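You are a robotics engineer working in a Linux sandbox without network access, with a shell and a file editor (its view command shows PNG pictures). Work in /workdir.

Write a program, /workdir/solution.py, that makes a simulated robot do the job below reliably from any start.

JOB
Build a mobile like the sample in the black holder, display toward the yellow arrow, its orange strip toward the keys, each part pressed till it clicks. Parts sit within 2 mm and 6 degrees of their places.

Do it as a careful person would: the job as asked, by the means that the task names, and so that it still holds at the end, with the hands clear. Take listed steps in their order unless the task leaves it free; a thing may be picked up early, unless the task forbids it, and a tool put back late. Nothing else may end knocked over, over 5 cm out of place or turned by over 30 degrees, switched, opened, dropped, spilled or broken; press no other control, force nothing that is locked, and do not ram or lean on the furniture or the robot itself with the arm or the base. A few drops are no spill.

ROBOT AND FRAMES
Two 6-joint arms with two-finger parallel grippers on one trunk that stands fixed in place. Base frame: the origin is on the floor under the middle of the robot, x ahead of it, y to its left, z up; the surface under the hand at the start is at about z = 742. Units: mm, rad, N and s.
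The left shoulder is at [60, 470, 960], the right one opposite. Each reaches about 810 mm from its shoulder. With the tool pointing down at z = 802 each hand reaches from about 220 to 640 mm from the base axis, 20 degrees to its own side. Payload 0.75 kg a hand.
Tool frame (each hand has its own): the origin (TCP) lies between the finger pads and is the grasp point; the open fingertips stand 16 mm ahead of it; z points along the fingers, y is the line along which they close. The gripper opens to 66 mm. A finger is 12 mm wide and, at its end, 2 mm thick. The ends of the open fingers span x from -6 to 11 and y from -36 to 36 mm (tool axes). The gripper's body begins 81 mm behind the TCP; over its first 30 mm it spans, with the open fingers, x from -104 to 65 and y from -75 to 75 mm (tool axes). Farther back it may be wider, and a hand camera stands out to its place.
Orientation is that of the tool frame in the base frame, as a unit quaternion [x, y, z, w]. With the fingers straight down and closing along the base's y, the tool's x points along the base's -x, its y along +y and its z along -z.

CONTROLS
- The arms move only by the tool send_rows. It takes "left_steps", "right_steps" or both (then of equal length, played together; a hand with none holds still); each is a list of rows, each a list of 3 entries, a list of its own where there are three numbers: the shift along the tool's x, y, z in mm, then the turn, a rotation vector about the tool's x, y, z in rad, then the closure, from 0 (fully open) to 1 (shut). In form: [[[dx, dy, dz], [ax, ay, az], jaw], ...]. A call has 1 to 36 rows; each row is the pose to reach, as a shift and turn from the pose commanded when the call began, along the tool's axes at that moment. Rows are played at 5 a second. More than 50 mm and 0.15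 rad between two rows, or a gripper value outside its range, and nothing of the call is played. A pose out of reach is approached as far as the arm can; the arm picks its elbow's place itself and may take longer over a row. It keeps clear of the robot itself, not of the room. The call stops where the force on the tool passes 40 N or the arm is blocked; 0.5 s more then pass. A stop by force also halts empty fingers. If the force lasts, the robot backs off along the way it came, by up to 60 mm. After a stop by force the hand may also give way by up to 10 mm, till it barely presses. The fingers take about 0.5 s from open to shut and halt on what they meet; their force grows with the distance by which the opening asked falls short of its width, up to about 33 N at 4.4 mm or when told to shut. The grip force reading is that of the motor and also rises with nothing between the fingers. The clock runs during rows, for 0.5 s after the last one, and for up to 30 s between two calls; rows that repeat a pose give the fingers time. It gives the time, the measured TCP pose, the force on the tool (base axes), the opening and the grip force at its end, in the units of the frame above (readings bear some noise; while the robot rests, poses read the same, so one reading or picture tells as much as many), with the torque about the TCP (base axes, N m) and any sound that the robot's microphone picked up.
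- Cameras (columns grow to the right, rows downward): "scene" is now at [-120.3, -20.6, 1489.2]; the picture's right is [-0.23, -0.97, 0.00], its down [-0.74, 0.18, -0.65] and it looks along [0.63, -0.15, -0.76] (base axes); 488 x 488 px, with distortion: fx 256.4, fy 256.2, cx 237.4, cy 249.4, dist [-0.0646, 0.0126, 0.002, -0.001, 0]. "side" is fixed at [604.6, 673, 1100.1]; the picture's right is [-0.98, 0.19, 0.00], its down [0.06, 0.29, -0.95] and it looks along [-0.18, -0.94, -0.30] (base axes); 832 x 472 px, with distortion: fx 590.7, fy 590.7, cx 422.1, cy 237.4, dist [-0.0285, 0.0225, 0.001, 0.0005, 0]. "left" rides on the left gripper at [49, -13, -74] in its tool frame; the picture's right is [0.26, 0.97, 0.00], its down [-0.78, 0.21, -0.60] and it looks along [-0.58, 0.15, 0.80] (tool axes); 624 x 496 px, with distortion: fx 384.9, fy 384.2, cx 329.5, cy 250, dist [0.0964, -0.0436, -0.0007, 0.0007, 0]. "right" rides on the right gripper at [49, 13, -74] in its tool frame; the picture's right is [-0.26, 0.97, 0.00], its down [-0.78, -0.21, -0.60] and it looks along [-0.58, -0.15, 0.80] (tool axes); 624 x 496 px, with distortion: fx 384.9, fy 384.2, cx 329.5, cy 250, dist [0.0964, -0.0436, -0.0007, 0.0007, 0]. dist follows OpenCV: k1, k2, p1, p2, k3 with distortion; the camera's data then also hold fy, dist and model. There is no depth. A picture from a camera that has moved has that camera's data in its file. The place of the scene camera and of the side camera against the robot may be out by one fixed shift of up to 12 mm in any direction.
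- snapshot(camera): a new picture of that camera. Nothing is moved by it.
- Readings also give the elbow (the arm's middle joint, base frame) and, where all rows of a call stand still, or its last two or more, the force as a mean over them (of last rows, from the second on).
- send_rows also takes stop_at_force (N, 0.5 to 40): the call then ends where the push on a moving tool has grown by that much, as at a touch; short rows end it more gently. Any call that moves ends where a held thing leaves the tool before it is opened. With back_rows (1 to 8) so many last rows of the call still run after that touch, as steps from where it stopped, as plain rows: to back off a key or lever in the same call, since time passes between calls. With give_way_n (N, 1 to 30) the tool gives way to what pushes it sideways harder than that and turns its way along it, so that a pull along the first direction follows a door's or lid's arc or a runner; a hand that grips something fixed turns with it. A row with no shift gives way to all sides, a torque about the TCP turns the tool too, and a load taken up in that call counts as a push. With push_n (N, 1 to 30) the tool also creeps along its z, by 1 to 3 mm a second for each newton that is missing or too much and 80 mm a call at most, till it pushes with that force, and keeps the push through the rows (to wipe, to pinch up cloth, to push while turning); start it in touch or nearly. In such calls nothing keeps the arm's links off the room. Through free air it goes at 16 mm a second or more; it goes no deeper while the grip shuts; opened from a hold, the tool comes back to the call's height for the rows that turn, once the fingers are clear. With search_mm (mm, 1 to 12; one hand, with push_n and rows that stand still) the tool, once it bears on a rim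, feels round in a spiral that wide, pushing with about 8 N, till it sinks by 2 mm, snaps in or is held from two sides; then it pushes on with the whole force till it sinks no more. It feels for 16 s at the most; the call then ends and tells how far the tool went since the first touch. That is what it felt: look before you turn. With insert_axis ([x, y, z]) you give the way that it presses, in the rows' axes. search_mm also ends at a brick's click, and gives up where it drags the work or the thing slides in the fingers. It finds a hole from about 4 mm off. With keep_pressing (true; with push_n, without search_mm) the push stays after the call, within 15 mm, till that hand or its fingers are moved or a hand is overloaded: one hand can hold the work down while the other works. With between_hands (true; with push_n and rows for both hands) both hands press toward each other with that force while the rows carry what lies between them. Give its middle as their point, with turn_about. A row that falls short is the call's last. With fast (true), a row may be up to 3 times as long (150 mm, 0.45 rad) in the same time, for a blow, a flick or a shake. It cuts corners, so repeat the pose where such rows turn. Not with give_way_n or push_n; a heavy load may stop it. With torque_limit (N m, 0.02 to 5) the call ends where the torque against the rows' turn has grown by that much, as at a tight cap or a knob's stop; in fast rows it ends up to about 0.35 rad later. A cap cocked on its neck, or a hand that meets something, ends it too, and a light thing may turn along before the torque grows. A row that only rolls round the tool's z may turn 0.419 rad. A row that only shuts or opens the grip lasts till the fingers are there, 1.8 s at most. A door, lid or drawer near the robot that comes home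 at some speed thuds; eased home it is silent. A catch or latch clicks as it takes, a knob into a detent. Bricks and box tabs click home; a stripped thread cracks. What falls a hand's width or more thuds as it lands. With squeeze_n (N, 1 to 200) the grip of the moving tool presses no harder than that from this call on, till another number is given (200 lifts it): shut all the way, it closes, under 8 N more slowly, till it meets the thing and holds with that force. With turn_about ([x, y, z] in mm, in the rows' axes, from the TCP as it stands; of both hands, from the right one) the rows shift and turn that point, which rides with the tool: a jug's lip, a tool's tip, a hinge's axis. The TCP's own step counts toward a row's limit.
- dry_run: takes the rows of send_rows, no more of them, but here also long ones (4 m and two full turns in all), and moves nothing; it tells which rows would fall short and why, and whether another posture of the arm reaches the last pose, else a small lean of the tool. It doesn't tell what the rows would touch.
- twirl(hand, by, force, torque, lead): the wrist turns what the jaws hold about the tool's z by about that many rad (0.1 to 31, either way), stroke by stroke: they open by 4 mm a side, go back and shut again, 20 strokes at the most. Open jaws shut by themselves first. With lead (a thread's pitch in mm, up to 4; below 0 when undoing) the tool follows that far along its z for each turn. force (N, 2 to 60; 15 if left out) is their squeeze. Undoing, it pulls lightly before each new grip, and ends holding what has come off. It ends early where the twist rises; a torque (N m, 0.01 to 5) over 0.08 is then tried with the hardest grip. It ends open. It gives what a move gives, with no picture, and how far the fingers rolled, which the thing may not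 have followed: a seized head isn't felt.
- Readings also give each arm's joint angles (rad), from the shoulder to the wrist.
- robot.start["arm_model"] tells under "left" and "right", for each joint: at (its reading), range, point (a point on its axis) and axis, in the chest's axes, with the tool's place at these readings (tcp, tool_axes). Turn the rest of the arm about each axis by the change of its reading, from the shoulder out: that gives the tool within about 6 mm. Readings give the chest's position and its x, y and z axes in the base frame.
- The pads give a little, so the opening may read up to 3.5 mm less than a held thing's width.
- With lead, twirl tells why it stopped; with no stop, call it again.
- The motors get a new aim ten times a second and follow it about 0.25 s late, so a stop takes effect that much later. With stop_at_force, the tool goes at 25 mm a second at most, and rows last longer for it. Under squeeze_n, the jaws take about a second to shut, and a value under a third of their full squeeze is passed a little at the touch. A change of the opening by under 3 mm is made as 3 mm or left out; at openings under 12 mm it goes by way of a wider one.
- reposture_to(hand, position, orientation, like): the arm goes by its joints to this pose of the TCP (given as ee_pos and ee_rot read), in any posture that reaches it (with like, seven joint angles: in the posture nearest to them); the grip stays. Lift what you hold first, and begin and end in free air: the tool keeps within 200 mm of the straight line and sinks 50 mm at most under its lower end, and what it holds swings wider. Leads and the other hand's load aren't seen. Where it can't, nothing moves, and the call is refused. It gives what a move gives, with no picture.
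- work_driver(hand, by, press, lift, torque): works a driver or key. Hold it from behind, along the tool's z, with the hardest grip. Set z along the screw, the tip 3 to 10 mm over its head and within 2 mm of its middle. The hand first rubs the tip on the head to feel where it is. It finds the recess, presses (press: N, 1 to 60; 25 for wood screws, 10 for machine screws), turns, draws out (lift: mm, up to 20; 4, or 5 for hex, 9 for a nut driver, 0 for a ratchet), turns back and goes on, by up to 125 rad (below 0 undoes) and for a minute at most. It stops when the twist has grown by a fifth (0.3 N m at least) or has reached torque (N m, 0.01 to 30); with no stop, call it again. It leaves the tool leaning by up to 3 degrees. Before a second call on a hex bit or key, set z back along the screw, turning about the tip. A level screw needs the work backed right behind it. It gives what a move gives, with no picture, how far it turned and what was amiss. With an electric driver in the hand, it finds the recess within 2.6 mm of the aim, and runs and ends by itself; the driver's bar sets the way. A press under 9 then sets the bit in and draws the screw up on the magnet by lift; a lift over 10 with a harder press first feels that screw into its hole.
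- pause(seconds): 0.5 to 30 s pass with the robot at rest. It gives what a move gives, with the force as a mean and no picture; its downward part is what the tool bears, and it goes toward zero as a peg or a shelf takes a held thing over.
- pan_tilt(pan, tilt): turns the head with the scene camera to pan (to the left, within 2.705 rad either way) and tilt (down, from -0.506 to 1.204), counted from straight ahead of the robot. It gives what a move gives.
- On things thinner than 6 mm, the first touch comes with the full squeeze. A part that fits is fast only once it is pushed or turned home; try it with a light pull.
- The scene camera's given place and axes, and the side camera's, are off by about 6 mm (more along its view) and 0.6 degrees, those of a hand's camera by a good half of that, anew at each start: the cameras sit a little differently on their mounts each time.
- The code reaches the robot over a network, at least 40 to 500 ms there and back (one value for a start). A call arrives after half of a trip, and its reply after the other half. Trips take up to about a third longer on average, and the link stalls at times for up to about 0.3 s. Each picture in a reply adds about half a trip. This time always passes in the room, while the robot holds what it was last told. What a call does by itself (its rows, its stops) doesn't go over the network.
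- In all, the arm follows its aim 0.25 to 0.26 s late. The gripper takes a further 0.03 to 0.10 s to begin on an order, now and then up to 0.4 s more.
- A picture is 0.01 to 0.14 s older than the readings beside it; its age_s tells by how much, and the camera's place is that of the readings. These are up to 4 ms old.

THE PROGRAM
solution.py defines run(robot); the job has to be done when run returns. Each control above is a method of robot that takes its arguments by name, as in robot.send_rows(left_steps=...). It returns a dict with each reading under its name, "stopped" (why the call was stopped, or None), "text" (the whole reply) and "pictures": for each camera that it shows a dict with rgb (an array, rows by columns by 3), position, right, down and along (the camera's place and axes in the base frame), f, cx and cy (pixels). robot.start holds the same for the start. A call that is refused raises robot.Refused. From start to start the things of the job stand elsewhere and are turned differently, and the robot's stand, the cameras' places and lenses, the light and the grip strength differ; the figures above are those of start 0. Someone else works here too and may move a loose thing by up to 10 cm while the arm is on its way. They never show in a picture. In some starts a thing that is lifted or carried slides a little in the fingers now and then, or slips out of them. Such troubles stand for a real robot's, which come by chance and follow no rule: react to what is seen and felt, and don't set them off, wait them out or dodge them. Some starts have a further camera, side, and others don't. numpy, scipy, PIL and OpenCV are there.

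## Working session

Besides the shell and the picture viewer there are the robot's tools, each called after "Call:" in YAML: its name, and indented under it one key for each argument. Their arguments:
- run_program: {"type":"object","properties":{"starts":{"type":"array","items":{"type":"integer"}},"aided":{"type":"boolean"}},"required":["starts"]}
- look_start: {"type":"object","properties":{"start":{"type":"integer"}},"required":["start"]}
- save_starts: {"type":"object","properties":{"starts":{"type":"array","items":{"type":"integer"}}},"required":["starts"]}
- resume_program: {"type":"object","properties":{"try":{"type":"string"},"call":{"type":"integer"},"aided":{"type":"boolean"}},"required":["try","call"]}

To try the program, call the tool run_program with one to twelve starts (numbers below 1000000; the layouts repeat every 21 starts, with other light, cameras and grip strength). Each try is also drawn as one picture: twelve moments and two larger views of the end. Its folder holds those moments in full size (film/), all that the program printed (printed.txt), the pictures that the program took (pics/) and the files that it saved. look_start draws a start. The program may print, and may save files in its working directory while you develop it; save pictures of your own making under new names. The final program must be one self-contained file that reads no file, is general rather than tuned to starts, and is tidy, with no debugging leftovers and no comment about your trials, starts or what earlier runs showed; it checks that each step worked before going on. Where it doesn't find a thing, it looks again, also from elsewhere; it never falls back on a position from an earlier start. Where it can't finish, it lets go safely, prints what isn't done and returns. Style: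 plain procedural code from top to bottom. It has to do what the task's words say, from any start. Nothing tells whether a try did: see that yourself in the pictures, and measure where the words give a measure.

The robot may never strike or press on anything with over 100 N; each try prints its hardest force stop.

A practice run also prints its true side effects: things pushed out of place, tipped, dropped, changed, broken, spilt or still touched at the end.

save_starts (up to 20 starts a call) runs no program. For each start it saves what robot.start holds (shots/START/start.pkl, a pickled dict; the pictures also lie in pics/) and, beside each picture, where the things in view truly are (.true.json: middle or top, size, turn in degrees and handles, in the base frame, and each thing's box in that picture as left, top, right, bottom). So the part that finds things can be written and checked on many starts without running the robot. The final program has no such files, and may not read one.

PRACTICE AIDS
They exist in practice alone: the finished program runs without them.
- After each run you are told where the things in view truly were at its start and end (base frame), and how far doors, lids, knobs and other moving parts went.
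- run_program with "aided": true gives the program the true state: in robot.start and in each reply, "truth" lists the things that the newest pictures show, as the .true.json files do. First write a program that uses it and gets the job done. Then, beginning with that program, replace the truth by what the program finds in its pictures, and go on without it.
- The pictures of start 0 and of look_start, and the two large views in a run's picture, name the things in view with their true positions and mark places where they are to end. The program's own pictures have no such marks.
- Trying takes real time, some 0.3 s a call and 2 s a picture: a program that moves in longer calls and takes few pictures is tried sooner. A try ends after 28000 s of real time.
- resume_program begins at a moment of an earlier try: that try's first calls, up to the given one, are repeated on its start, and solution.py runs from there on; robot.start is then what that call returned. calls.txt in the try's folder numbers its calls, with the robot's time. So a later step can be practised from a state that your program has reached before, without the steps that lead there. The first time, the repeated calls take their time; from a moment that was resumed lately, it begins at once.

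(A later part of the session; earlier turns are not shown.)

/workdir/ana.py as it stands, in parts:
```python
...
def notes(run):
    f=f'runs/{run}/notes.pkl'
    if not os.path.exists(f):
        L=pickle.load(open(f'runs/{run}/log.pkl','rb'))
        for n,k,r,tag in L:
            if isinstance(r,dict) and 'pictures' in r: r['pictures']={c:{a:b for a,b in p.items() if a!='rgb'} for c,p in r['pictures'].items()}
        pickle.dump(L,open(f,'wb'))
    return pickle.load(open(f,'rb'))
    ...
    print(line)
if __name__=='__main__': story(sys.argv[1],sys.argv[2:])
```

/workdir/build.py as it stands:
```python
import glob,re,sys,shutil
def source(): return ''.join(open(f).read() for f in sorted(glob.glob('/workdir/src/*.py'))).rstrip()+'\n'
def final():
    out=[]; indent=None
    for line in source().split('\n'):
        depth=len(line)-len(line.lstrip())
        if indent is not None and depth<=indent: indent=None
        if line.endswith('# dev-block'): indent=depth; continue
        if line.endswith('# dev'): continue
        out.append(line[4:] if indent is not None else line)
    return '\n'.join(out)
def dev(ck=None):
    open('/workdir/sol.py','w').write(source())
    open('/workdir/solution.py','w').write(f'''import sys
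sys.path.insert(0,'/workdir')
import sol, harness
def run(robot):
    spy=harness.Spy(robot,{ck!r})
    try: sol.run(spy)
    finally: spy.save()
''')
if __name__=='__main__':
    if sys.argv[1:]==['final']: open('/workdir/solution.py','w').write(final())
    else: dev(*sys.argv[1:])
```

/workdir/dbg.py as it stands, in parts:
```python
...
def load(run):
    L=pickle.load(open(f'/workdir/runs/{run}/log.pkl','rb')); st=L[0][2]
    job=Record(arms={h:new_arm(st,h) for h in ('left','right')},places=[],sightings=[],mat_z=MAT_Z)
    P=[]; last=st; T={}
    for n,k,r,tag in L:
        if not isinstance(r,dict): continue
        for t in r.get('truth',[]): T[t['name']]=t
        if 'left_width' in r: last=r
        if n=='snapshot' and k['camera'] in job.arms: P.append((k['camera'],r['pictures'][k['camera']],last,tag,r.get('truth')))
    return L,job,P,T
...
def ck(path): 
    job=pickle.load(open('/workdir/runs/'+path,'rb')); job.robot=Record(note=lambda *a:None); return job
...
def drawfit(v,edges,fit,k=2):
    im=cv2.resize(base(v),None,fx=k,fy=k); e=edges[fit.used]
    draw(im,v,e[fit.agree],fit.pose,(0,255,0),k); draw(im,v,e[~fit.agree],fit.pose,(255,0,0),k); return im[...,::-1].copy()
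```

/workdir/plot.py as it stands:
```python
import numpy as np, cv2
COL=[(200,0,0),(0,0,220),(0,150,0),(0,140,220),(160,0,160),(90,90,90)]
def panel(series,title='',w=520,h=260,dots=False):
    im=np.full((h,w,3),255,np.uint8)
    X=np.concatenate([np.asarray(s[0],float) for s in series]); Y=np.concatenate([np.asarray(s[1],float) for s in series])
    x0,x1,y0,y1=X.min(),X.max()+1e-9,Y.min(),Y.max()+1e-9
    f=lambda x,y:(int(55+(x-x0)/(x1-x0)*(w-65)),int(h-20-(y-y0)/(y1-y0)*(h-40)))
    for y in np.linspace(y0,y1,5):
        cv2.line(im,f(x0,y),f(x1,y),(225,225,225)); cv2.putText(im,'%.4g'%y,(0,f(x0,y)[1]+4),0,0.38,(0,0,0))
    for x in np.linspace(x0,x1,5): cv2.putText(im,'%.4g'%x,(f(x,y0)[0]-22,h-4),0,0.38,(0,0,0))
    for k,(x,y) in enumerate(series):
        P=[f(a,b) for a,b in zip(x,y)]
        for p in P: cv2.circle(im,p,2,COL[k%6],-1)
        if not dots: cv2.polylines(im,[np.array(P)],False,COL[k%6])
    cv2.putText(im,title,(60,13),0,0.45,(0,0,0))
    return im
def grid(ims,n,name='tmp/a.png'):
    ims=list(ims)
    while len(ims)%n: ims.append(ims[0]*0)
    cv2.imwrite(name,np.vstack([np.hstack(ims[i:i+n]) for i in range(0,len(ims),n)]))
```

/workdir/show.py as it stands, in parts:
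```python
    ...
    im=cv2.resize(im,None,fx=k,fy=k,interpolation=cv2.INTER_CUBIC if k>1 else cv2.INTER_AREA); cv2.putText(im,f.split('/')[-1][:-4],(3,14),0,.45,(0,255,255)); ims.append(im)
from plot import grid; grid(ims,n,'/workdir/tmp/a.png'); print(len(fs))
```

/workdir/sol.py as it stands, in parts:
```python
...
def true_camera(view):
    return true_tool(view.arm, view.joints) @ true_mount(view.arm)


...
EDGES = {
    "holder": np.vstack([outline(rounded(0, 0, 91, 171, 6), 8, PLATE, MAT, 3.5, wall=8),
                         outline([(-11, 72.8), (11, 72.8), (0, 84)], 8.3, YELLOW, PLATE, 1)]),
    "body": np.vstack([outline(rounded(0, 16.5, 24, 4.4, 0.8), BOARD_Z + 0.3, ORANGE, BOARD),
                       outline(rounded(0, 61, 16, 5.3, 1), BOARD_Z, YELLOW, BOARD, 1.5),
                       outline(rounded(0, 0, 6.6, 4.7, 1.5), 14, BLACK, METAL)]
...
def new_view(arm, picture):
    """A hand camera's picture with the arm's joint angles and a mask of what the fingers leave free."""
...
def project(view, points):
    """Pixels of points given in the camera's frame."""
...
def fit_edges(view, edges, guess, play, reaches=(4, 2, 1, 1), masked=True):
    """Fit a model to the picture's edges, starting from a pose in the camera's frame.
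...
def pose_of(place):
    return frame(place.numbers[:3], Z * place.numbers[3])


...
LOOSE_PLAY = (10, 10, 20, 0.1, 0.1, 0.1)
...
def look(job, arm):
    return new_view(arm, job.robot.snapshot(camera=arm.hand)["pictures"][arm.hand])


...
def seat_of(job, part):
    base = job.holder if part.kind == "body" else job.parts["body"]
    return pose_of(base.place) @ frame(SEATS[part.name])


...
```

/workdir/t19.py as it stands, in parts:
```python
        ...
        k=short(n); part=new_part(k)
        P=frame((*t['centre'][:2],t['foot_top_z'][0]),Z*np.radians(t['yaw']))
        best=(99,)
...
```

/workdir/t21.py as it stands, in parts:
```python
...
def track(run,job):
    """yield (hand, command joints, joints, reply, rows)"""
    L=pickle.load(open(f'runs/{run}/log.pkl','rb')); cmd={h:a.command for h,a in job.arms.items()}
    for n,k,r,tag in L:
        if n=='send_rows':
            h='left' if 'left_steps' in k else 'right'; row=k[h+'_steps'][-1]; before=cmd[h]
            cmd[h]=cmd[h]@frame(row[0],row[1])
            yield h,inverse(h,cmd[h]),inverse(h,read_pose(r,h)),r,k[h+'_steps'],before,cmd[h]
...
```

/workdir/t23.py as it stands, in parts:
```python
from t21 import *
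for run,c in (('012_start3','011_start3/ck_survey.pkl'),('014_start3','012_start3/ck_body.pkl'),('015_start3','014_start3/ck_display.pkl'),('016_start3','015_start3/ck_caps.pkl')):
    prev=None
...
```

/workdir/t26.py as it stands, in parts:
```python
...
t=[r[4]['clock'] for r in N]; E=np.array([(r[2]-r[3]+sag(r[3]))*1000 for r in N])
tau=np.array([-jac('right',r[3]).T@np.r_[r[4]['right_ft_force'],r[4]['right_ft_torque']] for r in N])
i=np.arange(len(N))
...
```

```bash
cd /workdir; export OPENBLAS_NUM_THREADS=1; cat > t34.py <<'E'
from ana import *
run=sys.argv[1]; a,b=int(sys.argv[2]),int(sys.argv[3])
i=0
for n,k,r,tag in notes(run)[1:]:
    if isinstance(r,dict) and 'text' in r:
        i+=1
        if a<=i<=b:
            h=[l for l in r['text'].split('\n') if l.startswith('heard')]
            hand='left' if 'left_steps' in k or k.get('camera')=='left' or k.get('hand')=='left' else 'right'
            if n=='snapshot':
                T=[(t['name'][:10],np.round(t['centre'],1).tolist(),t['foot_top_z'],t.get('yaw')) for t in r.get('truth',[]) if any(w in t['name'] for w in sys.argv[4:])]
                print(i,n,hand,T)
            else: print(i,n,hand,tag,r.get(hand+'_ee_pos'),r.get(hand+'_ft_force'),r.get(hand+'_width'),h)
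    elif a<=i<=b and n not in('state','seated','known','observe'): print('    ',n,str(r)[:200].replace('\n',' '))
E
python t34.py 022_start10 436 475 four three; cat runs/022_start10/printed.txt
```

```text
436 send_rows right 4 [460.0, -315.7, 761.5] [1.7, 0.9, -1.4] 26.8 []
437 send_rows right 4 [460.5, -316.2, 761.7] [1.2, 0.6, -1.1] 26.8 []
438 send_rows right 4 [460.4, -316.2, 761.6] [-1.6, -0.8, -1.2] 13.9 []
     grip ('4', array([0.5, 0.3, 0.1, 0. ]), array([0.6, 0.2, 0.2, 0. ]), 13.9, np.float64(27.0))
439 send_rows right 4 [460.9, -315.4, 797.2] [0.1, 0.7, -2.8] 13.9 []
440 send_rows right 4 [482.6, -143.5, 810.6] [-4.3, -4.8, 0.9] 13.9 []
441 send_rows right 4 [443.7, -6.1, 826.0] [-4.2, -5.1, -0.5] 13.9 []
442 snapshot right [('three keyc', [467.0, -47.0, 767.0], [763.0, 770.0], -90.0), ('four keyca', [453.0, -15.0, 808.0], [804.0, 811.0], -90.0)]
     load ('4', 0.8869850039482117, array([-0.3, -0.7, -0. , -0. , -0. ,  0. ]))
     phone (np.float64(1.0), np.int64(35))
443 send_rows right 4 [446.2, -4.1, 799.3] [-5.6, -6.6, 1.6] 13.9 []
444 send_rows right 4 [446.8, -3.8, 798.0] [-2.7, -2.9, 0.8] 13.9 []
445 send_rows right 4 [446.2, -4.9, 794.7] [-2.5, -3.0, 1.6] 13.9 []
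446 send_rows right 4 [445.6, -5.8, 790.1] [-4.6, -6.6, 2.5] 13.9 []
447 send_rows right 4 [445.0, -5.5, 787.7] [-4.7, -4.5, 1.9] 13.9 []
448 send_rows right 4 [445.6, -4.4, 786.9] [-1.2, -1.9, 1.7] 13.9 []
449 send_rows right 4 [446.0, -5.3, 786.0] [-2.2, -1.1, 2.5] 13.9 []
450 send_rows right 4 [445.8, -4.9, 785.8] [1.4, 4.3, 4.9] 13.9 []
451 send_rows right 4 [445.6, -5.3, 785.7] [1.6, 1.8, 5.6] 13.9 []
     set_in ('4', np.float64(0.0), array([-0. , -0.2,  1.5,  0. ]), array([-0.2,  0. , -1.5,  0. , -0. , -0. ]))
452 send_rows right 4 [444.3, -6.3, 784.7] [2.4, 3.8, 1.0] 20.9 []
453 send_rows right 4 [444.1, -5.8, 796.4] [-0.5, -0.9, -1.9] 20.9 []
454 send_rows right 4 [443.2, -8.4, 815.3] [3.4, 4.7, -3.4] 65.9 []
455 send_rows right 4 [444.4, -5.7, 818.5] [0.5, 3.1, -1.6] 65.9 []
456 snapshot right [('three keyc', [467.0, -47.0, 767.0], [763.0, 770.0], -90.0), ('four keyca', [454.0, -14.0, 768.0], [764.0, 771.0], -90.0)]
     phone (np.float64(1.0), np.int64(82))
     lies ('4', 0, array([ 0.2, -0.2,  1.2,  0. ,  0. ,  0. ]))
457 send_rows right 4 [445.3, -5.8, 799.4] [-0.2, 1.7, 1.7] 0.0 []
458 send_rows right 4 [447.1, -5.7, 796.1] [0.4, 1.5, 1.9] 0.0 []
459 send_rows right 4 [446.4, -8.1, 790.0] [-3.4, -4.9, 2.0] 0.0 []
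460 send_rows right 4 [446.8, -7.2, 789.7] [-5.4, -7.5, 4.3] 0.0 []
461 send_rows right 4 [448.5, -4.6, 790.5] [2.8, 4.4, -1.4] 0.0 []
462 send_rows right 4 [447.0, -5.9, 789.9] [-1.0, -1.6, -0.3] 0.0 []
463 send_rows right 4 [446.9, -6.0, 790.0] [-0.4, -2.3, 0.7] 0.0 []
464 send_rows right 4 [446.8, -6.1, 790.0] [-1.6, -1.4, 0.1] 0.0 []
465 send_rows right 4 [446.8, -6.1, 790.1] [-1.4, -1.3, -0.1] 0.0 []
466 send_rows right 4 [446.9, -5.9, 791.0] [-5.2, -6.7, 1.2] 0.0 []
467 send_rows right 4 [448.9, -3.7, 791.9] [1.1, 2.8, 1.5] 0.0 []
468 send_rows right 4 [447.5, -4.4, 790.0] [-1.8, -3.0, 3.4] 0.0 []
     touch ('4', array([-0.7, -1.6,  0.4, -0. ]))
469 send_rows right 4 [447.7, -4.2, 788.9] [1.3, 1.5, 13.7] 0.0 []
     push ('4', (10, 16), array([-0.7, -1.6,  0.3, -0. ]), 0)
470 send_rows right 4 [447.7, -3.7, 788.1] [-1.0, -1.2, 21.1] 0.0 []
     push ('4', (20, 24), array([-0.8, -2.1,  1.1, -0. ]), 0)
471 send_rows right 4 [447.8, -3.5, 787.8] [0.0, -0.8, 29.9] 0.0 []
     push ('4', (28, 32), array([-0.9, -2.3,  1.4, -0. ]), 0)
472 send_rows right 4 [448.0, -2.5, 799.3] [0.9, 2.2, -3.1] 0.0 ['heard: snap']
473 send_rows right 4 [447.2, -3.9, 819.4] [0.6, 2.5, -3.0] 65.7 []
474 send_rows right 4 [446.6, -7.8, 819.8] [1.3, 0.5, -2.1] 65.7 []
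475 snapshot right [('three keyc', [467.0, -47.0, 767.0], [763.0, 770.0], -90.0), ('four keyca', [454.0, -14.0, 767.0], [763.0, 770.0], -89.0)]
     phone (np.float64(1.0), np.int64(82))
     lies ('4', 1, array([0.2, 0.2, 1.2, 0. , 0. , 0. ]))
Stopped: the 4 could not be fitted. Not fitted: 4, 5, 6, 7, 8, 9, *, 0, #, cover
calls 817 real 986s cpu 75s
```

```bash
cd /workdir; export OPENBLAS_NUM_THREADS=1; python t34.py 022_start0 108 135 display | cut -c1-220; python t34.py 022_start5 116 126 display| cut -c1-220; cat runs/022_start2/printed.txt | sort | uniq -c
```

```text
108 send_rows left body [454.8, -13.3, 796.2] [1.1, -0.6, -2.7] 63.8 []
109 send_rows left body [456.7, -17.5, 805.9] [-4.9, 7.2, 0.3] 63.8 []
110 snapshot left [('small disp', [618.0, 91.0, 755.0], [753.0, 757.0], -74.0)]
     large ('body', np.float64(1.0))
     lies ('body', 0, array([-0.1, -0.9, -0. ,  0. ,  0. , -0. ]))
     checkpoint display
     plan ('display', 'left', True, np.float64(0.0), np.float64(0.7520900851924454), array([-7.8,  0. , 15.9,  3. , -0. ,  1. ]), array([[  0.3,   1. ,   0. , 617.8],        [ -1. ,   0.3,   0. ,  90.7],       
111 send_rows left display [494.5, 5.8, 815.4] [-2.8, 1.4, -0.6] 63.8 []
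112 send_rows left display [535.3, 35.4, 813.0] [-8.1, 7.3, 1.1] 63.8 []
113 send_rows left display [583.3, 69.2, 820.6] [-3.1, 1.5, 1.3] 63.8 []
114 send_rows left display [624.6, 107.1, 821.2] [0.0, -0.1, 0.2] 63.8 []
115 snapshot left [('small disp', [618.0, 91.0, 755.0], [753.0, 757.0], -74.0)]
     large ('display', np.float64(0.7039473684210527))
     phone None
116 send_rows left display [609.1, 140.2, 866.7] [4.4, -1.8, -1.5] 63.8 []
117 snapshot left [('small disp', [618.0, 91.0, 755.0], [753.0, 757.0], -74.0)]
     large ('display', np.float64(0.8355263157894737))
     phone None
118 send_rows left display [589.8, 179.2, 933.3] [3.0, -0.8, -1.5] 63.8 []
119 snapshot left [('small disp', [618.0, 91.0, 755.0], [753.0, 757.0], -74.0)]
     phone (np.float64(1.0), np.int64(62))
     plan ('display', 'left', True, np.float64(0.0), np.float64(0.7520900851924454), array([-7.8,  0. , 15.9,  3. , -0. ,  1. ]), array([[  0.3,   1. ,   0. , 618.1],        [ -1. ,   0.3,   0. ,  90.7],       
120 send_rows left display [623.9, 106.6, 822.2] [-9.1, 3.1, 1.8] 63.8 []
121 snapshot left [('small disp', [618.0, 91.0, 755.0], [753.0, 757.0], -74.0)]
     large ('display', np.float64(0.743421052631579))
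     phone None
122 send_rows left display [618.1, 140.7, 867.2] [5.7, -1.6, -1.6] 63.8 []
123 snapshot left [('small disp', [618.0, 91.0, 755.0], [753.0, 757.0], -74.0)]
     large ('display', np.float64(0.7960526315789473))
     phone None
124 send_rows left display [621.6, 187.0, 941.4] [9.9, -3.0, 0.5] 63.8 []
125 snapshot left [('small disp', [618.0, 91.0, 755.0], [753.0, 757.0], -74.0)]
     phone (np.float64(1.0), np.int64(24))
126 send_rows left display [615.0, 162.6, 937.6] [-5.8, 2.1, -1.3] 63.8 []
127 send_rows left display [608.2, 134.5, 935.6] [-4.2, 2.3, -1.0] 63.8 []
128 send_rows left display [597.7, 104.9, 934.9] [-8.1, 5.2, -1.4] 63.8 []
129 send_rows left display [588.2, 75.9, 934.7] [-6.3, 4.3, -1.4] 63.8 []
130 send_rows left display [578.5, 50.2, 935.4] [2.9, -1.9, 0.8] 63.8 []
131 snapshot left [('small disp', [618.0, 91.0, 755.0], [753.0, 757.0], -74.0)]
     phone (np.float64(1.0), np.int64(190))
132 send_rows left display [673.2, 253.9, 928.3] [3.9, -1.7, -0.5] 63.8 []
133 snapshot left [('small disp', [618.0, 91.0, 755.0], [753.0, 757.0], -74.0)]
     phone None
134 send_rows left display [357.6, 185.3, 940.0] [0.6, -1.0, -0.8] 63.8 []
135 snapshot left [('small disp', [618.0, 91.0, 755.0], [753.0, 757.0], -74.0)]
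     phone None
116 send_rows left body [452.0, -25.1, 797.6] [0.5, -1.8, -3.4] 63.8 []
117 send_rows left body [454.5, -27.7, 805.2] [-1.4, 3.1, -1.0] 63.8 []
118 snapshot left [('small disp', [634.0, 70.0, 755.0], [753.0, 757.0], -87.0)]
     large ('body', np.float64(1.0))
     lies ('body', 0, array([ 0.4,  0.2, -0.2,  0. ,  0. , -0. ]))
     checkpoint display
     plan ('display', 'left', False, np.float64(1.5707963267948966), np.float64(1.3520900851924456), array([-1.6, -7.7, 15.9, -2. , -1.7, -0.7]), array([[  0.1,   1. ,   0. , 635.7],        [ -1. ,   0.1,   0. 
119 send_rows left display [627.4, 71.8, 811.2] [-6.2, 6.5, 1.2] 63.8 []
120 snapshot left [('small disp', [634.0, 70.0, 755.0], [753.0, 757.0], -87.0)]
     large ('display', np.float64(0.6842105263157895))
     phone None
121 send_rows left display [594.0, 86.0, 851.5] [6.4, -5.6, -2.6] 63.8 []
122 snapshot left [('small disp', [634.0, 70.0, 755.0], [753.0, 757.0], -87.0)]
     large ('display', np.float64(1.0))
     phone None
     plan ('display', 'left', False, np.float64(1.5707963267948966), np.float64(1.3520900851924456), array([-1.6, -7.7, 15.9, -2. , -1.7, -0.7]), array([[  0.1,   1. ,   0. , 635.7],        [ -1. ,   0.1,   0. 
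123 send_rows left display [627.9, 72.1, 811.8] [-7.0, 6.2, 0.5] 63.8 []
124 snapshot left [('small disp', [634.0, 70.0, 755.0], [753.0, 757.0], -87.0)]
     large ('display', np.float64(0.5986842105263158))
     phone None
125 send_rows left display [591.5, 76.3, 849.5] [6.9, -6.6, -1.3] 63.8 []
126 snapshot left [('small disp', [634.0, 70.0, 755.0], [753.0, 757.0], -87.0)]
     large ('display', np.float64(1.0))
     phone (np.float64(1.0), np.int64(27))
     plan ('display', 'left', False, np.float64(1.5707963267948966), np.float64(1.3520900851924456), array([-1.6, -7.7, 15.9, -2. , -1.7, -0.7]), array([[  0.1,   1. ,   0. , 635.6],        [ -1. ,   0.1,   0. 
      1 Stopped: the display could not be fitted. Not fitted: display, call, end, 1, 2, 3, 4, 5, 6, 7, 8, 9, *, 0, #, cover
      1 calls 249 real 456s cpu 62s
      3 display: no grip reaches the display
```

```bash
cd /workdir; export OPENBLAS_NUM_THREADS=1; python t34.py 022_start2 190 260 display | cut -c1-200
```

```text
190 snapshot left [('small disp', [552.0, 79.0, 755.0], [753.0, 757.0], -72.0)]
     phone None
     plan ('display', 'left', True, np.float64(0.0), np.float64(0.7520900851924454), array([-7.8,  0. , 15.9,  3. , -0. ,  1. ]), array([[  0.3,   1. ,   0. , 548.2],        [ -1. ,   0.3,   0. ,  78.
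191 send_rows left display [623.1, 130.1, 885.8] [6.7, -3.7, 0.9] 64.0 []
192 send_rows left display [590.8, 108.1, 846.2] [2.1, 0.6, -1.1] 64.0 []
193 send_rows left display [565.4, 93.7, 817.1] [6.7, -3.3, -3.1] 64.0 []
194 send_rows left display [547.9, 88.5, 798.2] [-0.6, 0.1, -1.0] 64.0 []
195 snapshot left [('small disp', [552.0, 79.0, 755.0], [753.0, 757.0], -72.0)]
     large ('display', np.float64(0.9276315789473685))
     phone (np.float64(1.0), np.int64(23))
196 send_rows left display [549.9, 86.0, 780.6] [-1.9, 2.5, 1.3] 52.1 []
197 send_rows left display [549.1, 84.6, 778.3] [-1.5, 0.6, 1.7] 52.1 []
198 send_rows left display [548.1, 85.2, 775.1] [-0.6, 0.9, 1.8] 52.1 []
199 send_rows left display [547.8, 85.0, 772.4] [-0.1, 0.3, 2.2] 52.1 []
200 send_rows left display [548.2, 87.1, 768.6] [-3.3, 1.8, 1.4] 52.1 []
201 send_rows left display [547.4, 86.0, 769.3] [-2.5, 0.9, -0.5] 52.1 []
202 send_rows left display [551.1, 85.3, 770.8] [4.2, -2.4, -1.7] 52.1 []
203 send_rows left display [548.5, 86.4, 769.2] [0.6, 0.2, -1.4] 52.1 []
204 send_rows left display [548.4, 86.6, 769.2] [1.4, -0.4, 0.0] 38.6 []
     grip ('display', array([-0.1, -0.4, -0.1, -0. ]), array([ 0.1, -0.7, -0.1,  0. ]), 38.6, np.float64(52.0))
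205 send_rows left display [547.1, 87.1, 800.1] [5.1, -3.3, -2.8] 38.6 []
206 send_rows left display [511.7, -25.3, 821.1] [-8.0, 4.9, 0.3] 38.6 []
207 snapshot left [('small disp', [513.0, -31.0, 807.0], [805.0, 809.0], -90.0)]
     load ('display', np.float64(0.8148148148148148), array([-0.1, -0.4,  0.1, -0. , -0. ,  0. ]))
     phone (np.float64(1.0), np.int64(26))
208 send_rows left display [514.8, -25.5, 796.3] [-3.4, 2.2, 1.5] 38.6 []
209 send_rows left display [513.6, -24.8, 791.7] [-5.4, 4.1, 1.3] 38.6 []
210 send_rows left display [513.2, -23.5, 785.8] [-5.7, 4.3, 2.3] 38.6 []
211 send_rows left display [514.9, -23.9, 783.6] [-3.2, 2.1, 1.4] 38.6 []
212 send_rows left display [514.1, -25.6, 783.8] [-3.0, 1.5, 1.5] 38.6 []
213 send_rows left display [513.5, -25.0, 780.1] [2.8, -2.6, 2.5] 38.6 []
214 send_rows left display [512.6, -24.1, 780.4] [-6.5, 4.7, 3.4] 38.6 []
215 send_rows left display [513.0, -24.0, 780.3] [-4.7, 3.6, 4.8] 38.6 []
216 send_rows left display [513.3, -24.0, 780.2] [-8.2, 5.4, 4.5] 38.6 []
217 send_rows left display [514.0, -24.8, 780.3] [-3.0, 1.8, 3.3] 38.6 []
218 send_rows left display [514.3, -25.1, 780.0] [3.0, -2.1, 6.4] 38.6 []
219 send_rows left display [514.1, -25.0, 780.0] [-1.7, 0.9, 5.5] 38.6 []
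220 send_rows left display [514.0, -24.9, 780.0] [1.6, -1.8, 5.9] 38.6 []
221 send_rows left display [513.8, -24.6, 780.1] [6.8, -5.3, 4.4] 38.6 []
222 send_rows left display [512.5, -23.4, 780.4] [-2.5, 0.8, 3.8] 38.6 []
223 send_rows left display [512.7, -23.7, 780.4] [-0.5, 0.9, 3.8] 38.6 []
224 send_rows left display [512.7, -24.0, 780.3] [-7.8, 5.5, 5.7] 38.6 []
225 send_rows left display [513.1, -24.3, 780.3] [-7.4, 6.4, 6.3] 38.6 []
     set_in ('display', np.float64(0.0), array([ 0.3, -0. ,  0.4,  0. ]), array([-0. , -0.3, -0.4, -0. ,  0. , -0. ]))
226 send_rows left display [513.8, -24.1, 778.2] [6.1, -4.5, 0.6] 45.8 []
227 send_rows left display [512.6, -23.5, 787.0] [8.4, -7.3, -2.8] 45.8 []
228 send_rows left display [515.3, -25.2, 813.4] [3.9, -2.9, -2.6] 65.7 []
229 send_rows left display [511.2, -25.6, 812.4] [-0.2, -0.4, -1.2] 65.7 []
230 snapshot left [('small disp', [514.0, -30.0, 766.0], [764.0, 768.0], -90.0)]
     large ('display', np.float64(0.8026315789473685))
     phone (np.float64(1.0), np.int64(100))
231 send_rows left display [490.1, 190.4, 948.6] [6.0, -2.4, 0.2] 65.7 []
232 send_rows left display [341.1, 396.3, 1003.3] [2.8, -1.0, 0.8] 65.7 []
233 send_rows right display [487.2, -229.9, 981.6] [-6.0, -2.5, -1.1] 65.9 []
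234 send_rows right display [537.1, -71.7, 891.6] [-8.5, -5.3, 0.6] 65.9 []
235 snapshot right [('small disp', [514.0, -30.0, 766.0], [764.0, 768.0], -90.0)]
     large ('display', np.float64(0.8881578947368421))
     phone (np.float64(1.0), np.int64(163))
236 send_rows right display [518.1, -35.2, 829.2] [3.2, 1.9, 0.5] 65.9 []
237 snapshot right [('small disp', [514.0, -30.0, 766.0], [764.0, 768.0], -90.0)]
     large ('display', np.float64(0.8092105263157895))
     phone (np.float64(0.9818181818181818), np.int64(110))
238 send_rows right display [514.3, -49.3, 881.4] [2.6, 1.5, -1.7] 65.9 []
239 snapshot right [('small disp', [514.0, -30.0, 766.0], [764.0, 768.0], -90.0)]
     large ('display', np.float64(0.8881578947368421))
     phone (np.float64(0.9930555555555556), np.int64(144))
240 send_rows right display [515.2, -33.9, 832.8] [-7.4, -5.9, 0.2] 65.9 []
241 snapshot right [('small disp', [514.0, -30.0, 766.0], [764.0, 768.0], -90.0)]
     large ('display', np.float64(0.7960526315789473))
     phone (np.float64(0.9912280701754386), np.int64(114))
242 send_rows right display [520.0, -49.0, 884.9] [3.7, 2.2, -0.5] 65.9 []
243 snapshot right [('small disp', [514.0, -30.0, 766.0], [764.0, 768.0], -90.0)]
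     large ('display', np.float64(0.8421052631578947))
     phone (np.float64(0.9927536231884058), np.int64(138))
244 send_rows right display [482.1, -64.7, 931.5] [4.3, 3.6, -0.1] 65.9 []
245 snapshot right [('small disp', [514.0, -30.0, 766.0], [764.0, 768.0], -90.0)]
     phone (np.float64(0.9263157894736842), np.int64(190))
246 send_rows right display [566.7, -135.6, 952.1] [-8.0, -3.8, -1.9] 65.9 []
247 snapshot right [('small disp', [514.0, -30.0, 766.0], [764.0, 768.0], -90.0)]
     phone (np.float64(0.8524590163934426), np.int64(183))
248 send_rows right display [484.0, -274.2, 1011.7] [5.8, 2.5, 1.4] 65.9 []
249 send_rows right display [335.2, -393.0, 1005.0] [3.1, 1.5, 0.8] 65.9 []
     checkpoint last
```

```bash
cd /workdir; export OPENBLAS_NUM_THREADS=1; cat > t35.py <<'E'
from dbg import *
ims=[]
def numbered(run,job):
    L=pickle.load(open(f'/workdir/runs/{run}/log.pkl','rb')); last=L[0][2]; out={}; i=0
    for n,k,r,tag in L[1:]:
        if not (isinstance(r,dict) and 'text' in r): continue
        i+=1
        if 'left_width' in r: last=r
        if n=='snapshot' and k['camera'] in job.arms:
            arm=job.arms[k['camera']]; arm.width=last.get(k['camera']+'_width',66); v=new_view(arm,r['pictures'][k['camera']]); v.tag=tag; v.width=arm.width; v.truth=r.get('truth'); out[i]=v
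    return out
if __name__=='__main__':
  for run,idx in (('022_start0',(115,117,119)),('022_start5',(120,124,122)),('022_start2',(230,237,235))):
    job=ck(run+'/ck_display.pkl'); V=numbered(run,job)
    for i in idx:
        v=V[i]; P=pose_of(job.parts['display'].place) if run!='022_start2' else seat_of(job,job.parts['display'])
        g=np.linalg.inv(true_camera(v))@P
        fit=fit_edges(v,EDGES['display'],g,LOOSE_PLAY,(4,3,2,1,1))
        im=drawfit(v,EDGES['display'],fit); c=project(v,g[:3,3])*2; x,y=np.clip(c.astype(int)-200,0,(1248-400,992-400))
        im=im[y:y+400,x:x+400].copy(); cv2.putText(im,f'{run} {i} {fit.share:.2f}',(3,14),0,.5,(0,255,255)); ims.append(im)
  grid(ims,3,'tmp/a.png')
E
python t35.py
```

```text
(no output)
```

View /workdir/tmp/a.png

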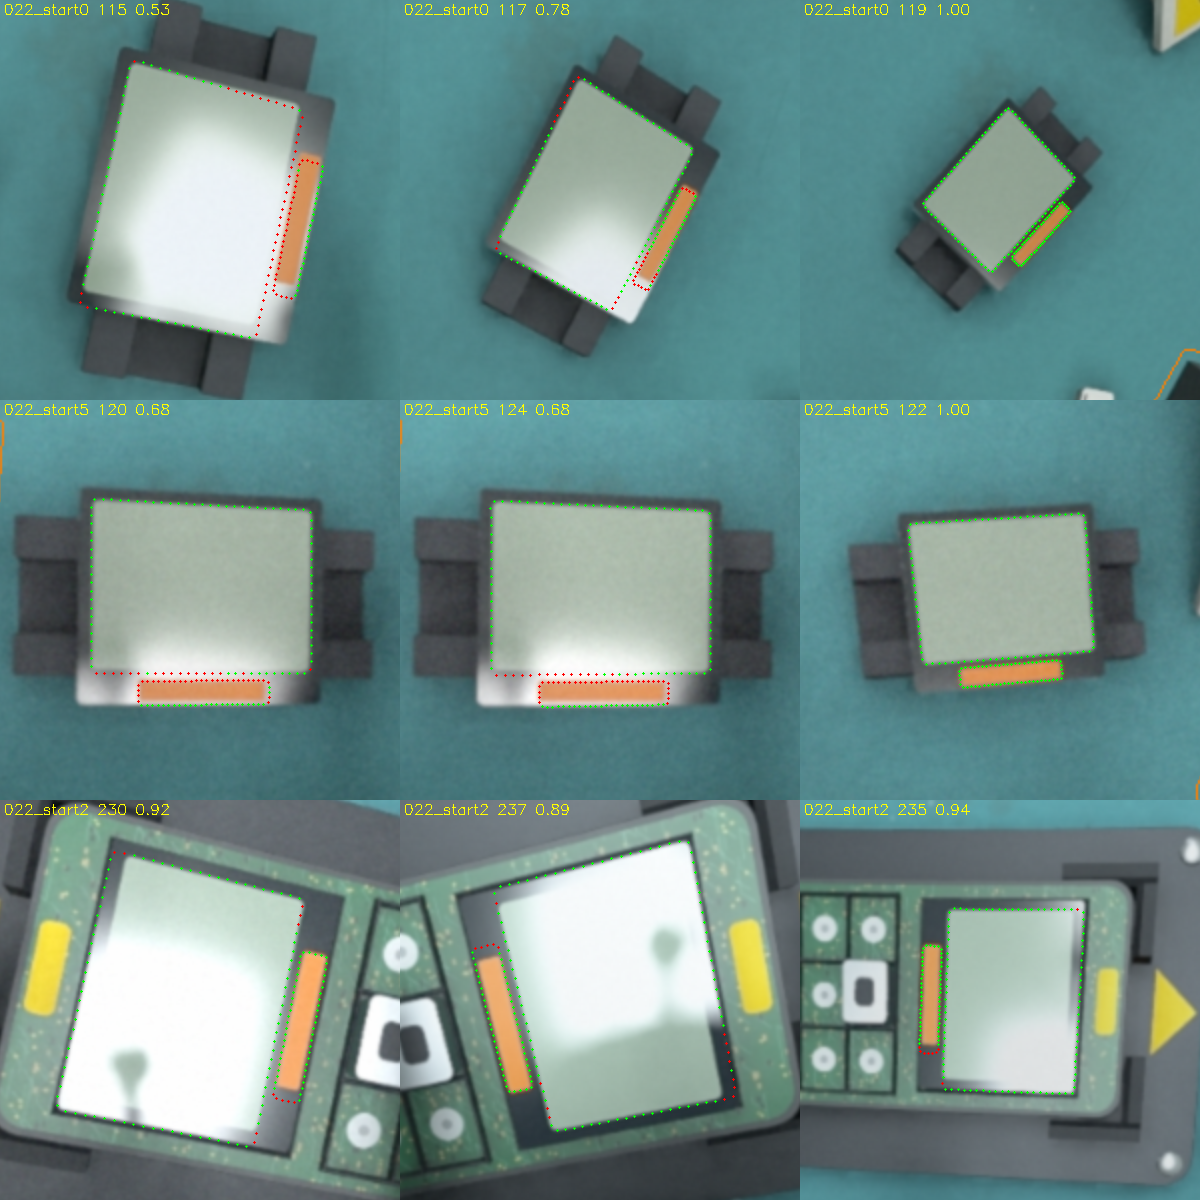

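```bash
cd /workdir; export OPENBLAS_NUM_THREADS=1; cat > t36.py <<'E'
from ana import *
for run in sys.argv[1:]:
    i=0; w={'left':66,'right':66}; hist=[]
    print(run, open(f'runs/{run}/printed.txt').read()[-400:].replace('\n',' | '))
    for n,k,r,tag in notes(run)[1:]:
        if isinstance(r,dict) and 'text' in r:
            i+=1
            if n=='send_rows':
                hand='left' if 'left_steps' in k else 'right'
                hist.append((i,tag,hand,len(k[hand+'_steps']),r[hand+'_ee_pos'],r[hand+'_width'],r['stopped'],r['clock'],[l for l in r['text'].split('\n') if l.startswith('heard')]))
                if r['stopped'] or (r[hand+'_width']<2.5 and 8<w[hand]<58 and k[hand+'_steps'][0][2]==1 and hist[-2][2]==hand and jaw==1):
                    for h in hist[-3:]: print('   ',h)
                w[hand]=r[hand+'_width']; jaw=k[hand+'_steps'][-1][2]
E
python t36.py 022_start1 022_start6 022_start8 022_start15
```

```text
022_start1 7: the 7 slipped out of the fingers | Stopped: the 7 could not be found. Not fitted: 7, 8, 9, *, 0, #, cover | calls 630 real 1058s cpu 67s | 
    (541, '7', 'right', 2, [389.1, 18.8, 783.5], 13.6, None, 1071.2, [])
    (542, '7', 'right', 2, [388.4, 18.8, 783.7], 13.6, None, 1072.6, [])
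    (543, '7', 'right', 7, [389.4, 19.2, 817.5], 0.0, 'stopped in row 7 (right hand): the held thing left the tool; the commanded pose is now the measured one', 1074.8, [])
022_start6 body: the body slipped out of the fingers | 6: the 6 slipped out of the fingers | Stopped: the 6 could not be found. Not fitted: 6, 7, 8, 9, *, 0, #, cover | calls 758 real 1225s cpu 80s | 
    (132, 'body', 'right', 2, [343.0, 74.5, 760.7], 66.1, None, 366.1, [])
    (133, 'body', 'right', 4, [343.6, 75.2, 760.6], 57.1, None, 367.9, [])
    (134, 'body', 'right', 6, [344.7, 76.3, 796.0], 0.0, 'stopped in row 6 (right hand): the held thing left the tool; the commanded pose is now the measured one', 370.3, [])
    (658, '6', 'right', 4, [470.4, -202.2, 761.0], 10.1, None, 1318.5, [])
    (659, '6', 'right', 6, [471.3, -201.7, 797.6], 10.1, None, 1320.7, [])
    (660, '6', 'right', 11, [468.3, -129.5, 801.9], 0.0, 'stopped in row 10 (right hand): the held thing left the tool; the commanded pose is now the measured one', 1324.1, [])
022_start8 body: the body slipped out of the fingers | Stopped: the body could not be found. Not fitted: body, display, call, end, 1, 2, 3, 4, 5, 6, 7, 8, 9, *, 0, #, cover | calls 271 real 597s cpu 104s | 
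    (117, 'body', 'right', 4, [348.3, 66.3, 758.8], 57.0, None, 319.8, [])
    (118, 'body', 'right', 7, [349.3, 65.4, 790.5], 57.0, None, 322.0, [])
    (119, 'body', 'right', 15, [394.0, 42.4, 821.4], 0.0, 'stopped in row 15 (right hand): the held thing left the tool; the commanded pose is now the measured one', 326.4, [])
022_start15 cover: the cover slipped out of the fingers | cover: the cover slipped out of the fingers | Stopped: the cover could not be found. Not fitted: cover | calls 1264 real 1593s cpu 159s | 
    (1022, 'cover', 'left', 6, [446.4, 51.2, 824.2], 56.8, None, 1667.9, [])
    (1024, 'cover', 'left', 6, [446.2, 51.9, 822.4], 56.8, None, 1670.0, [])
    (1026, 'cover', 'left', 13, [297.1, 60.2, 795.7], 0.0, 'stopped in row 12 (left hand): the held thing left the tool; the commanded pose is now the measured one', 1675.6, [])
    (1157, 'cover', 'left', 6, [444.8, 50.7, 821.8], 56.8, None, 1852.1, [])
    (1159, 'cover', 'left', 6, [444.1, 50.1, 821.2], 56.8, None, 1854.5, [])
    (1161, 'cover', 'left', 13, [295.6, 60.1, 791.1], 0.0, 'stopped in row 11 (left hand): the held thing left the tool; the commanded pose is now the measured one', 1860.8, [])
```

```bash
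cd /workdir; ls runs/022_start6 runs/022_start6/film; for s in 1 6 8 15; do ls runs/022_start$s/pics | tail -2; done; grep -v "^ " runs/022_start6/calls.txt | tail -3
```

```text
runs/022_start6:
calls.txt
ck_1.pkl
ck_2.pkl
ck_3.pkl
ck_4.pkl
ck_5.pkl
ck_6.pkl
ck_body.pkl
ck_call.pkl
ck_display.pkl
ck_end.pkl
ck_last.pkl
film
film.png
log.pkl
notes.pkl
pics
printed.txt
solution.py

runs/022_start6/film:
00_0s.png
01_43s.png
02_102s.png
03_153s.png
04_258s.png
05_368s.png
06_568s.png
07_795s.png
08_981s.png
09_1147s.png
10_1415s.png
11_1607s.png
690_left.json
690_left.png
818_left.json
818_left.png
316_right.json
316_right.png
983_left.json
983_left.png
756 1601.2 s send_rows
757 1601.6 s snapshot
758 1606.4 s send_rows
```

```bash
cd /workdir; export OPENBLAS_NUM_THREADS=1; python ana.py 022_start15 cover | cut -c1-600; python t34.py 022_start15 1005 1040 cover | cut -c1-200; cat > t37.py <<'E'
# show pictures by call number
import sys,pickle,cv2,numpy as np
from plot import grid
def pics(run,idx):
    L=pickle.load(open(f'/workdir/runs/{run}/log.pkl','rb')); i=0; out=[]
    for n,k,r,tag in L[1:]:
        if isinstance(r,dict) and 'text' in r:
            i+=1
            if n=='snapshot' and idx(i):
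                im=((r['pictures'][k['camera']]['rgb']/255)**0.75*255).astype(np.uint8)[...,::-1].copy(); cv2.putText(im,f'{run} {i} {tag}',(3,14),0,.5,(0,255,255)); out.append(im)
    return out
if __name__=='__main__':
    ims=[]
    for a in sys.argv[2:]:
        run,lo,n=a.split(':'); ims+=pics(run,lambda i:i>=int(lo))[:int(n)]
    grid(ims,int(sys.argv[1]),'/workdir/tmp/a.png')
E
python t37.py 2 022_start1:543:1 022_start6:660:1 022_start8:119:2 022_start15:1161:2
```

```text
@933 cover l! h270 l14 grip(0.4 -0.3 1.5)w56.8 L0.65(-0.2 -0.4 -0.6 -0.3) L0.61(-0.2 -0.6 -0.3 -0.4) L0.58(-0.4 -0.9 -0.3 -0.5) L0.54(-0.3 -0.8 -0.2 -0.4) L0.61(-0.3 -0.6 -0.2 -0.4) L0.96(0.0 0.2 0.3 0.0)
@972 cover l! h270 l3 grip(-0.9 0.1 0.2)w56.8 L0.63(-0.5 -2.0 -0.0 -0.7) L0.64(-0.5 -1.9 -0.0 -0.7) L0.61(-0.5 -1.9 -0.1 -0.7) L0.61(-0.5 -1.8 -0.1 -0.7) L0.62(-0.5 -1.9 -0.0 -0.7) L0.86(0.0 -0.3 0.8 0.1)
@1007 cover l! h270 l3 grip(-0.2 -0.8 0.2)w56.8 L0.62(0.0 -0.7 1.1 0.2) L0.64(0.0 -0.6 1.1 0.3) L0.68(0.0 -0.7 1.1 0.3) L0.66(0.0 -0.7 1.1 0.2) L0.59(-0.0 -1.1 1.1 0.1) STOP stopped in row 12 (left hand): the held thing left the tool; the commanded pose is now the measured one
@1031 cover l! h270 l3 grip(0.0 0.4 0.7)w56.8 L0.61(-0.5 -1.8 -0.2 -0.6) L0.63(-0.5 -1.9 -0.1 -0.6) L0.65(-0.5 -1.9 -0.1 -0.6) L0.62(-0.5 -1.8 -0.2 -0.6) L0.60(-0.5 -1.8 -0.2 -0.6) L0.81(-0.0 -0.2 0.5 0.2)
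@1066 cover l! h270 l3 grip(-0.1 0.3 0.9)w56.8 L0.64(0.0 -0.6 1.2 0.4) L0.65(0.0 -0.7 1.2 0.4) L0.62(0.0 -0.6 1.2 0.4) L0.61(0.0 -0.6 1.1 0.3) L0.56(-0.5 -1.1 0.3 -0.4) L0.81(-0.0 -0.5 1.1 0.2)
@1101 cover l! h270 l3 grip(0.5 1.0 0.8)w56.8 L0.57(-0.5 -1.9 0.1 -0.6) L0.63(-0.5 -2.0 0.0 -0.6) L0.65(-0.5 -2.0 0.1 -0.6) L0.63(-0.5 -2.0 0.1 -0.6) L0.59(-0.5 -1.7 0.1 -0.6) L0.86(0.0 -0.4 0.8 0.1)
@1136 cover l! h270 l3 grip(1.0 0.5 0.4)w56.8 L0.59(-0.4 -1.8 0.0 -0.5) L0.66(0.0 -0.6 0.8 0.4) L0.57(-0.4 -1.6 -0.1 -0.5) L0.59(-0.4 -1.7 -0.0 -0.5) L0.65(-0.4 -2.1 0.1 -0.5) STOP stopped in row 11 (left hand): the held thing left the tool; the commanded pose is now the measured one
1005 send_rows left cover [297.8, 62.0, 759.9] [-0.2, 0.2, -0.5] 63.7 []
1006 send_rows left cover [297.5, 62.5, 773.7] [0.4, 0.6, -3.7] 63.7 []
1007 send_rows left cover [299.2, 60.7, 796.3] [1.3, -0.4, -1.6] 63.7 []
     plan ('cover', 'left', True, np.float64(4.71238898038469), np.float64(1.1138044194777325e-05), array([ 0. , 17.4, 17.3,  2.2, -2.2,  0.1]), array([[  1. ,   0.2,   0. , 297.1],        [ -0.2,   1
1008 send_rows left cover [296.0, 59.4, 798.2] [-2.4, 3.3, 0.4] 63.7 []
1009 snapshot left []
     large ('cover', np.float64(1.0))
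     phone None
1010 send_rows left cover [295.7, 59.8, 771.4] [-0.4, -1.4, 2.3] 63.7 []
1011 send_rows left cover [295.4, 61.7, 765.9] [-1.4, 2.8, 1.9] 63.7 []
1012 send_rows left cover [297.2, 59.6, 763.0] [-1.7, 2.4, 1.3] 63.7 []
1013 send_rows left cover [297.2, 60.3, 760.7] [-1.0, 2.1, 1.4] 63.7 []
1014 send_rows left cover [297.1, 60.7, 760.4] [1.7, -1.8, -0.4] 56.8 []
     grip ('cover', array([-0.3, -0.3, -0.1,  0. ]), array([-0.2, -0.8,  0.2, -0. ]), 56.8, 66.0)
1015 send_rows left cover [297.6, 60.1, 796.5] [0.5, -0.8, -3.2] 56.8 []
1016 send_rows left cover [444.8, 53.7, 822.0] [-6.1, 4.7, -0.3] 56.8 []
1017 snapshot left []
     load ('cover', np.float64(0.6243093922651933), array([ 0. , -0.7,  1.1,  0. ,  0. ,  0. ]))
     phone None
1018 send_rows left cover [445.3, 52.9, 822.5] [-5.7, 5.1, -0.5] 56.8 []
1019 snapshot left []
     load ('cover', np.float64(0.6353591160220995), array([ 0. , -0.6,  1.1, -0. ,  0. ,  0. ]))
     phone None
1020 send_rows left cover [446.1, 51.5, 823.7] [-0.3, 1.8, 2.3] 56.8 []
1021 snapshot left []
     load ('cover', np.float64(0.6795580110497238), array([ 0. , -0.7,  1.1, -0. ,  0. ,  0. ]))
     phone None
1022 send_rows left cover [446.4, 51.2, 824.2] [-4.2, 4.5, 0.9] 56.8 []
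1023 snapshot left []
     load ('cover', np.float64(0.6629834254143646), array([ 0. , -0.7,  1.1, -0. ,  0. ,  0. ]))
     phone None
1024 send_rows left cover [446.2, 51.9, 822.4] [-2.1, 1.7, 0.8] 56.8 []
1025 snapshot left []
     load ('cover', np.float64(0.5898876404494382), array([-0. , -1.1,  1.1,  0. ,  0. ,  0. ]))
     phone None
1026 send_rows left cover [297.1, 60.2, 795.7] [0.2, -0.7, -0.5] 0.0 []
1027 reposture_to left cover [297.2, 60.0, 795.7] [1.3, -2.5, -1.5] 0.0 []
1028 send_rows left cover [297.5, 59.2, 809.8] [-0.4, 1.0, -2.4] 0.0 []
1029 send_rows left cover [298.3, 60.0, 830.9] [0.4, 1.0, -2.2] 66.0 []
1030 send_rows left cover [308.6, 33.2, 940.1] [0.3, -1.8, -0.6] 66.0 []
1031 snapshot left []
     phone None
     plan ('cover', 'left', True, np.float64(4.71238898038469), np.float64(1.1138044194777325e-05), array([ 0. , 17.4, 17.3,  2.2, -2.2,  0.1]), array([[  1. ,   0.2,   0. , 312. ],        [ -0.2,   1
1032 send_rows left cover [314.0, 54.8, 804.0] [-1.2, 2.2, 0.9] 66.0 []
1033 snapshot left []
     large ('cover', np.float64(1.0))
     phone None
1034 send_rows left cover [313.0, 54.9, 773.1] [0.7, -0.8, 2.0] 66.0 []
1035 send_rows left cover [312.3, 54.9, 768.9] [-0.6, 1.6, 2.4] 66.0 []
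1036 send_rows left cover [311.6, 55.4, 765.0] [-0.6, 1.2, 1.3] 66.0 []
1037 send_rows left cover [310.8, 56.5, 759.5] [-2.3, 3.3, 2.4] 66.0 []
1038 send_rows left cover [312.7, 54.5, 759.7] [0.9, -1.0, 0.1] 66.0 []
1039 send_rows left cover [312.4, 54.1, 759.9] [-0.2, 1.2, 0.4] 56.8 []
     grip ('cover', array([-0.3, -0.1,  0.9, -0. ]), array([ 0. ,  0.4,  0.7, -0. ]), 56.8, 66.0)
1040 send_rows left cover [313.7, 52.8, 797.6] [-0.1, -1.5, -3.2] 56.8 []
```

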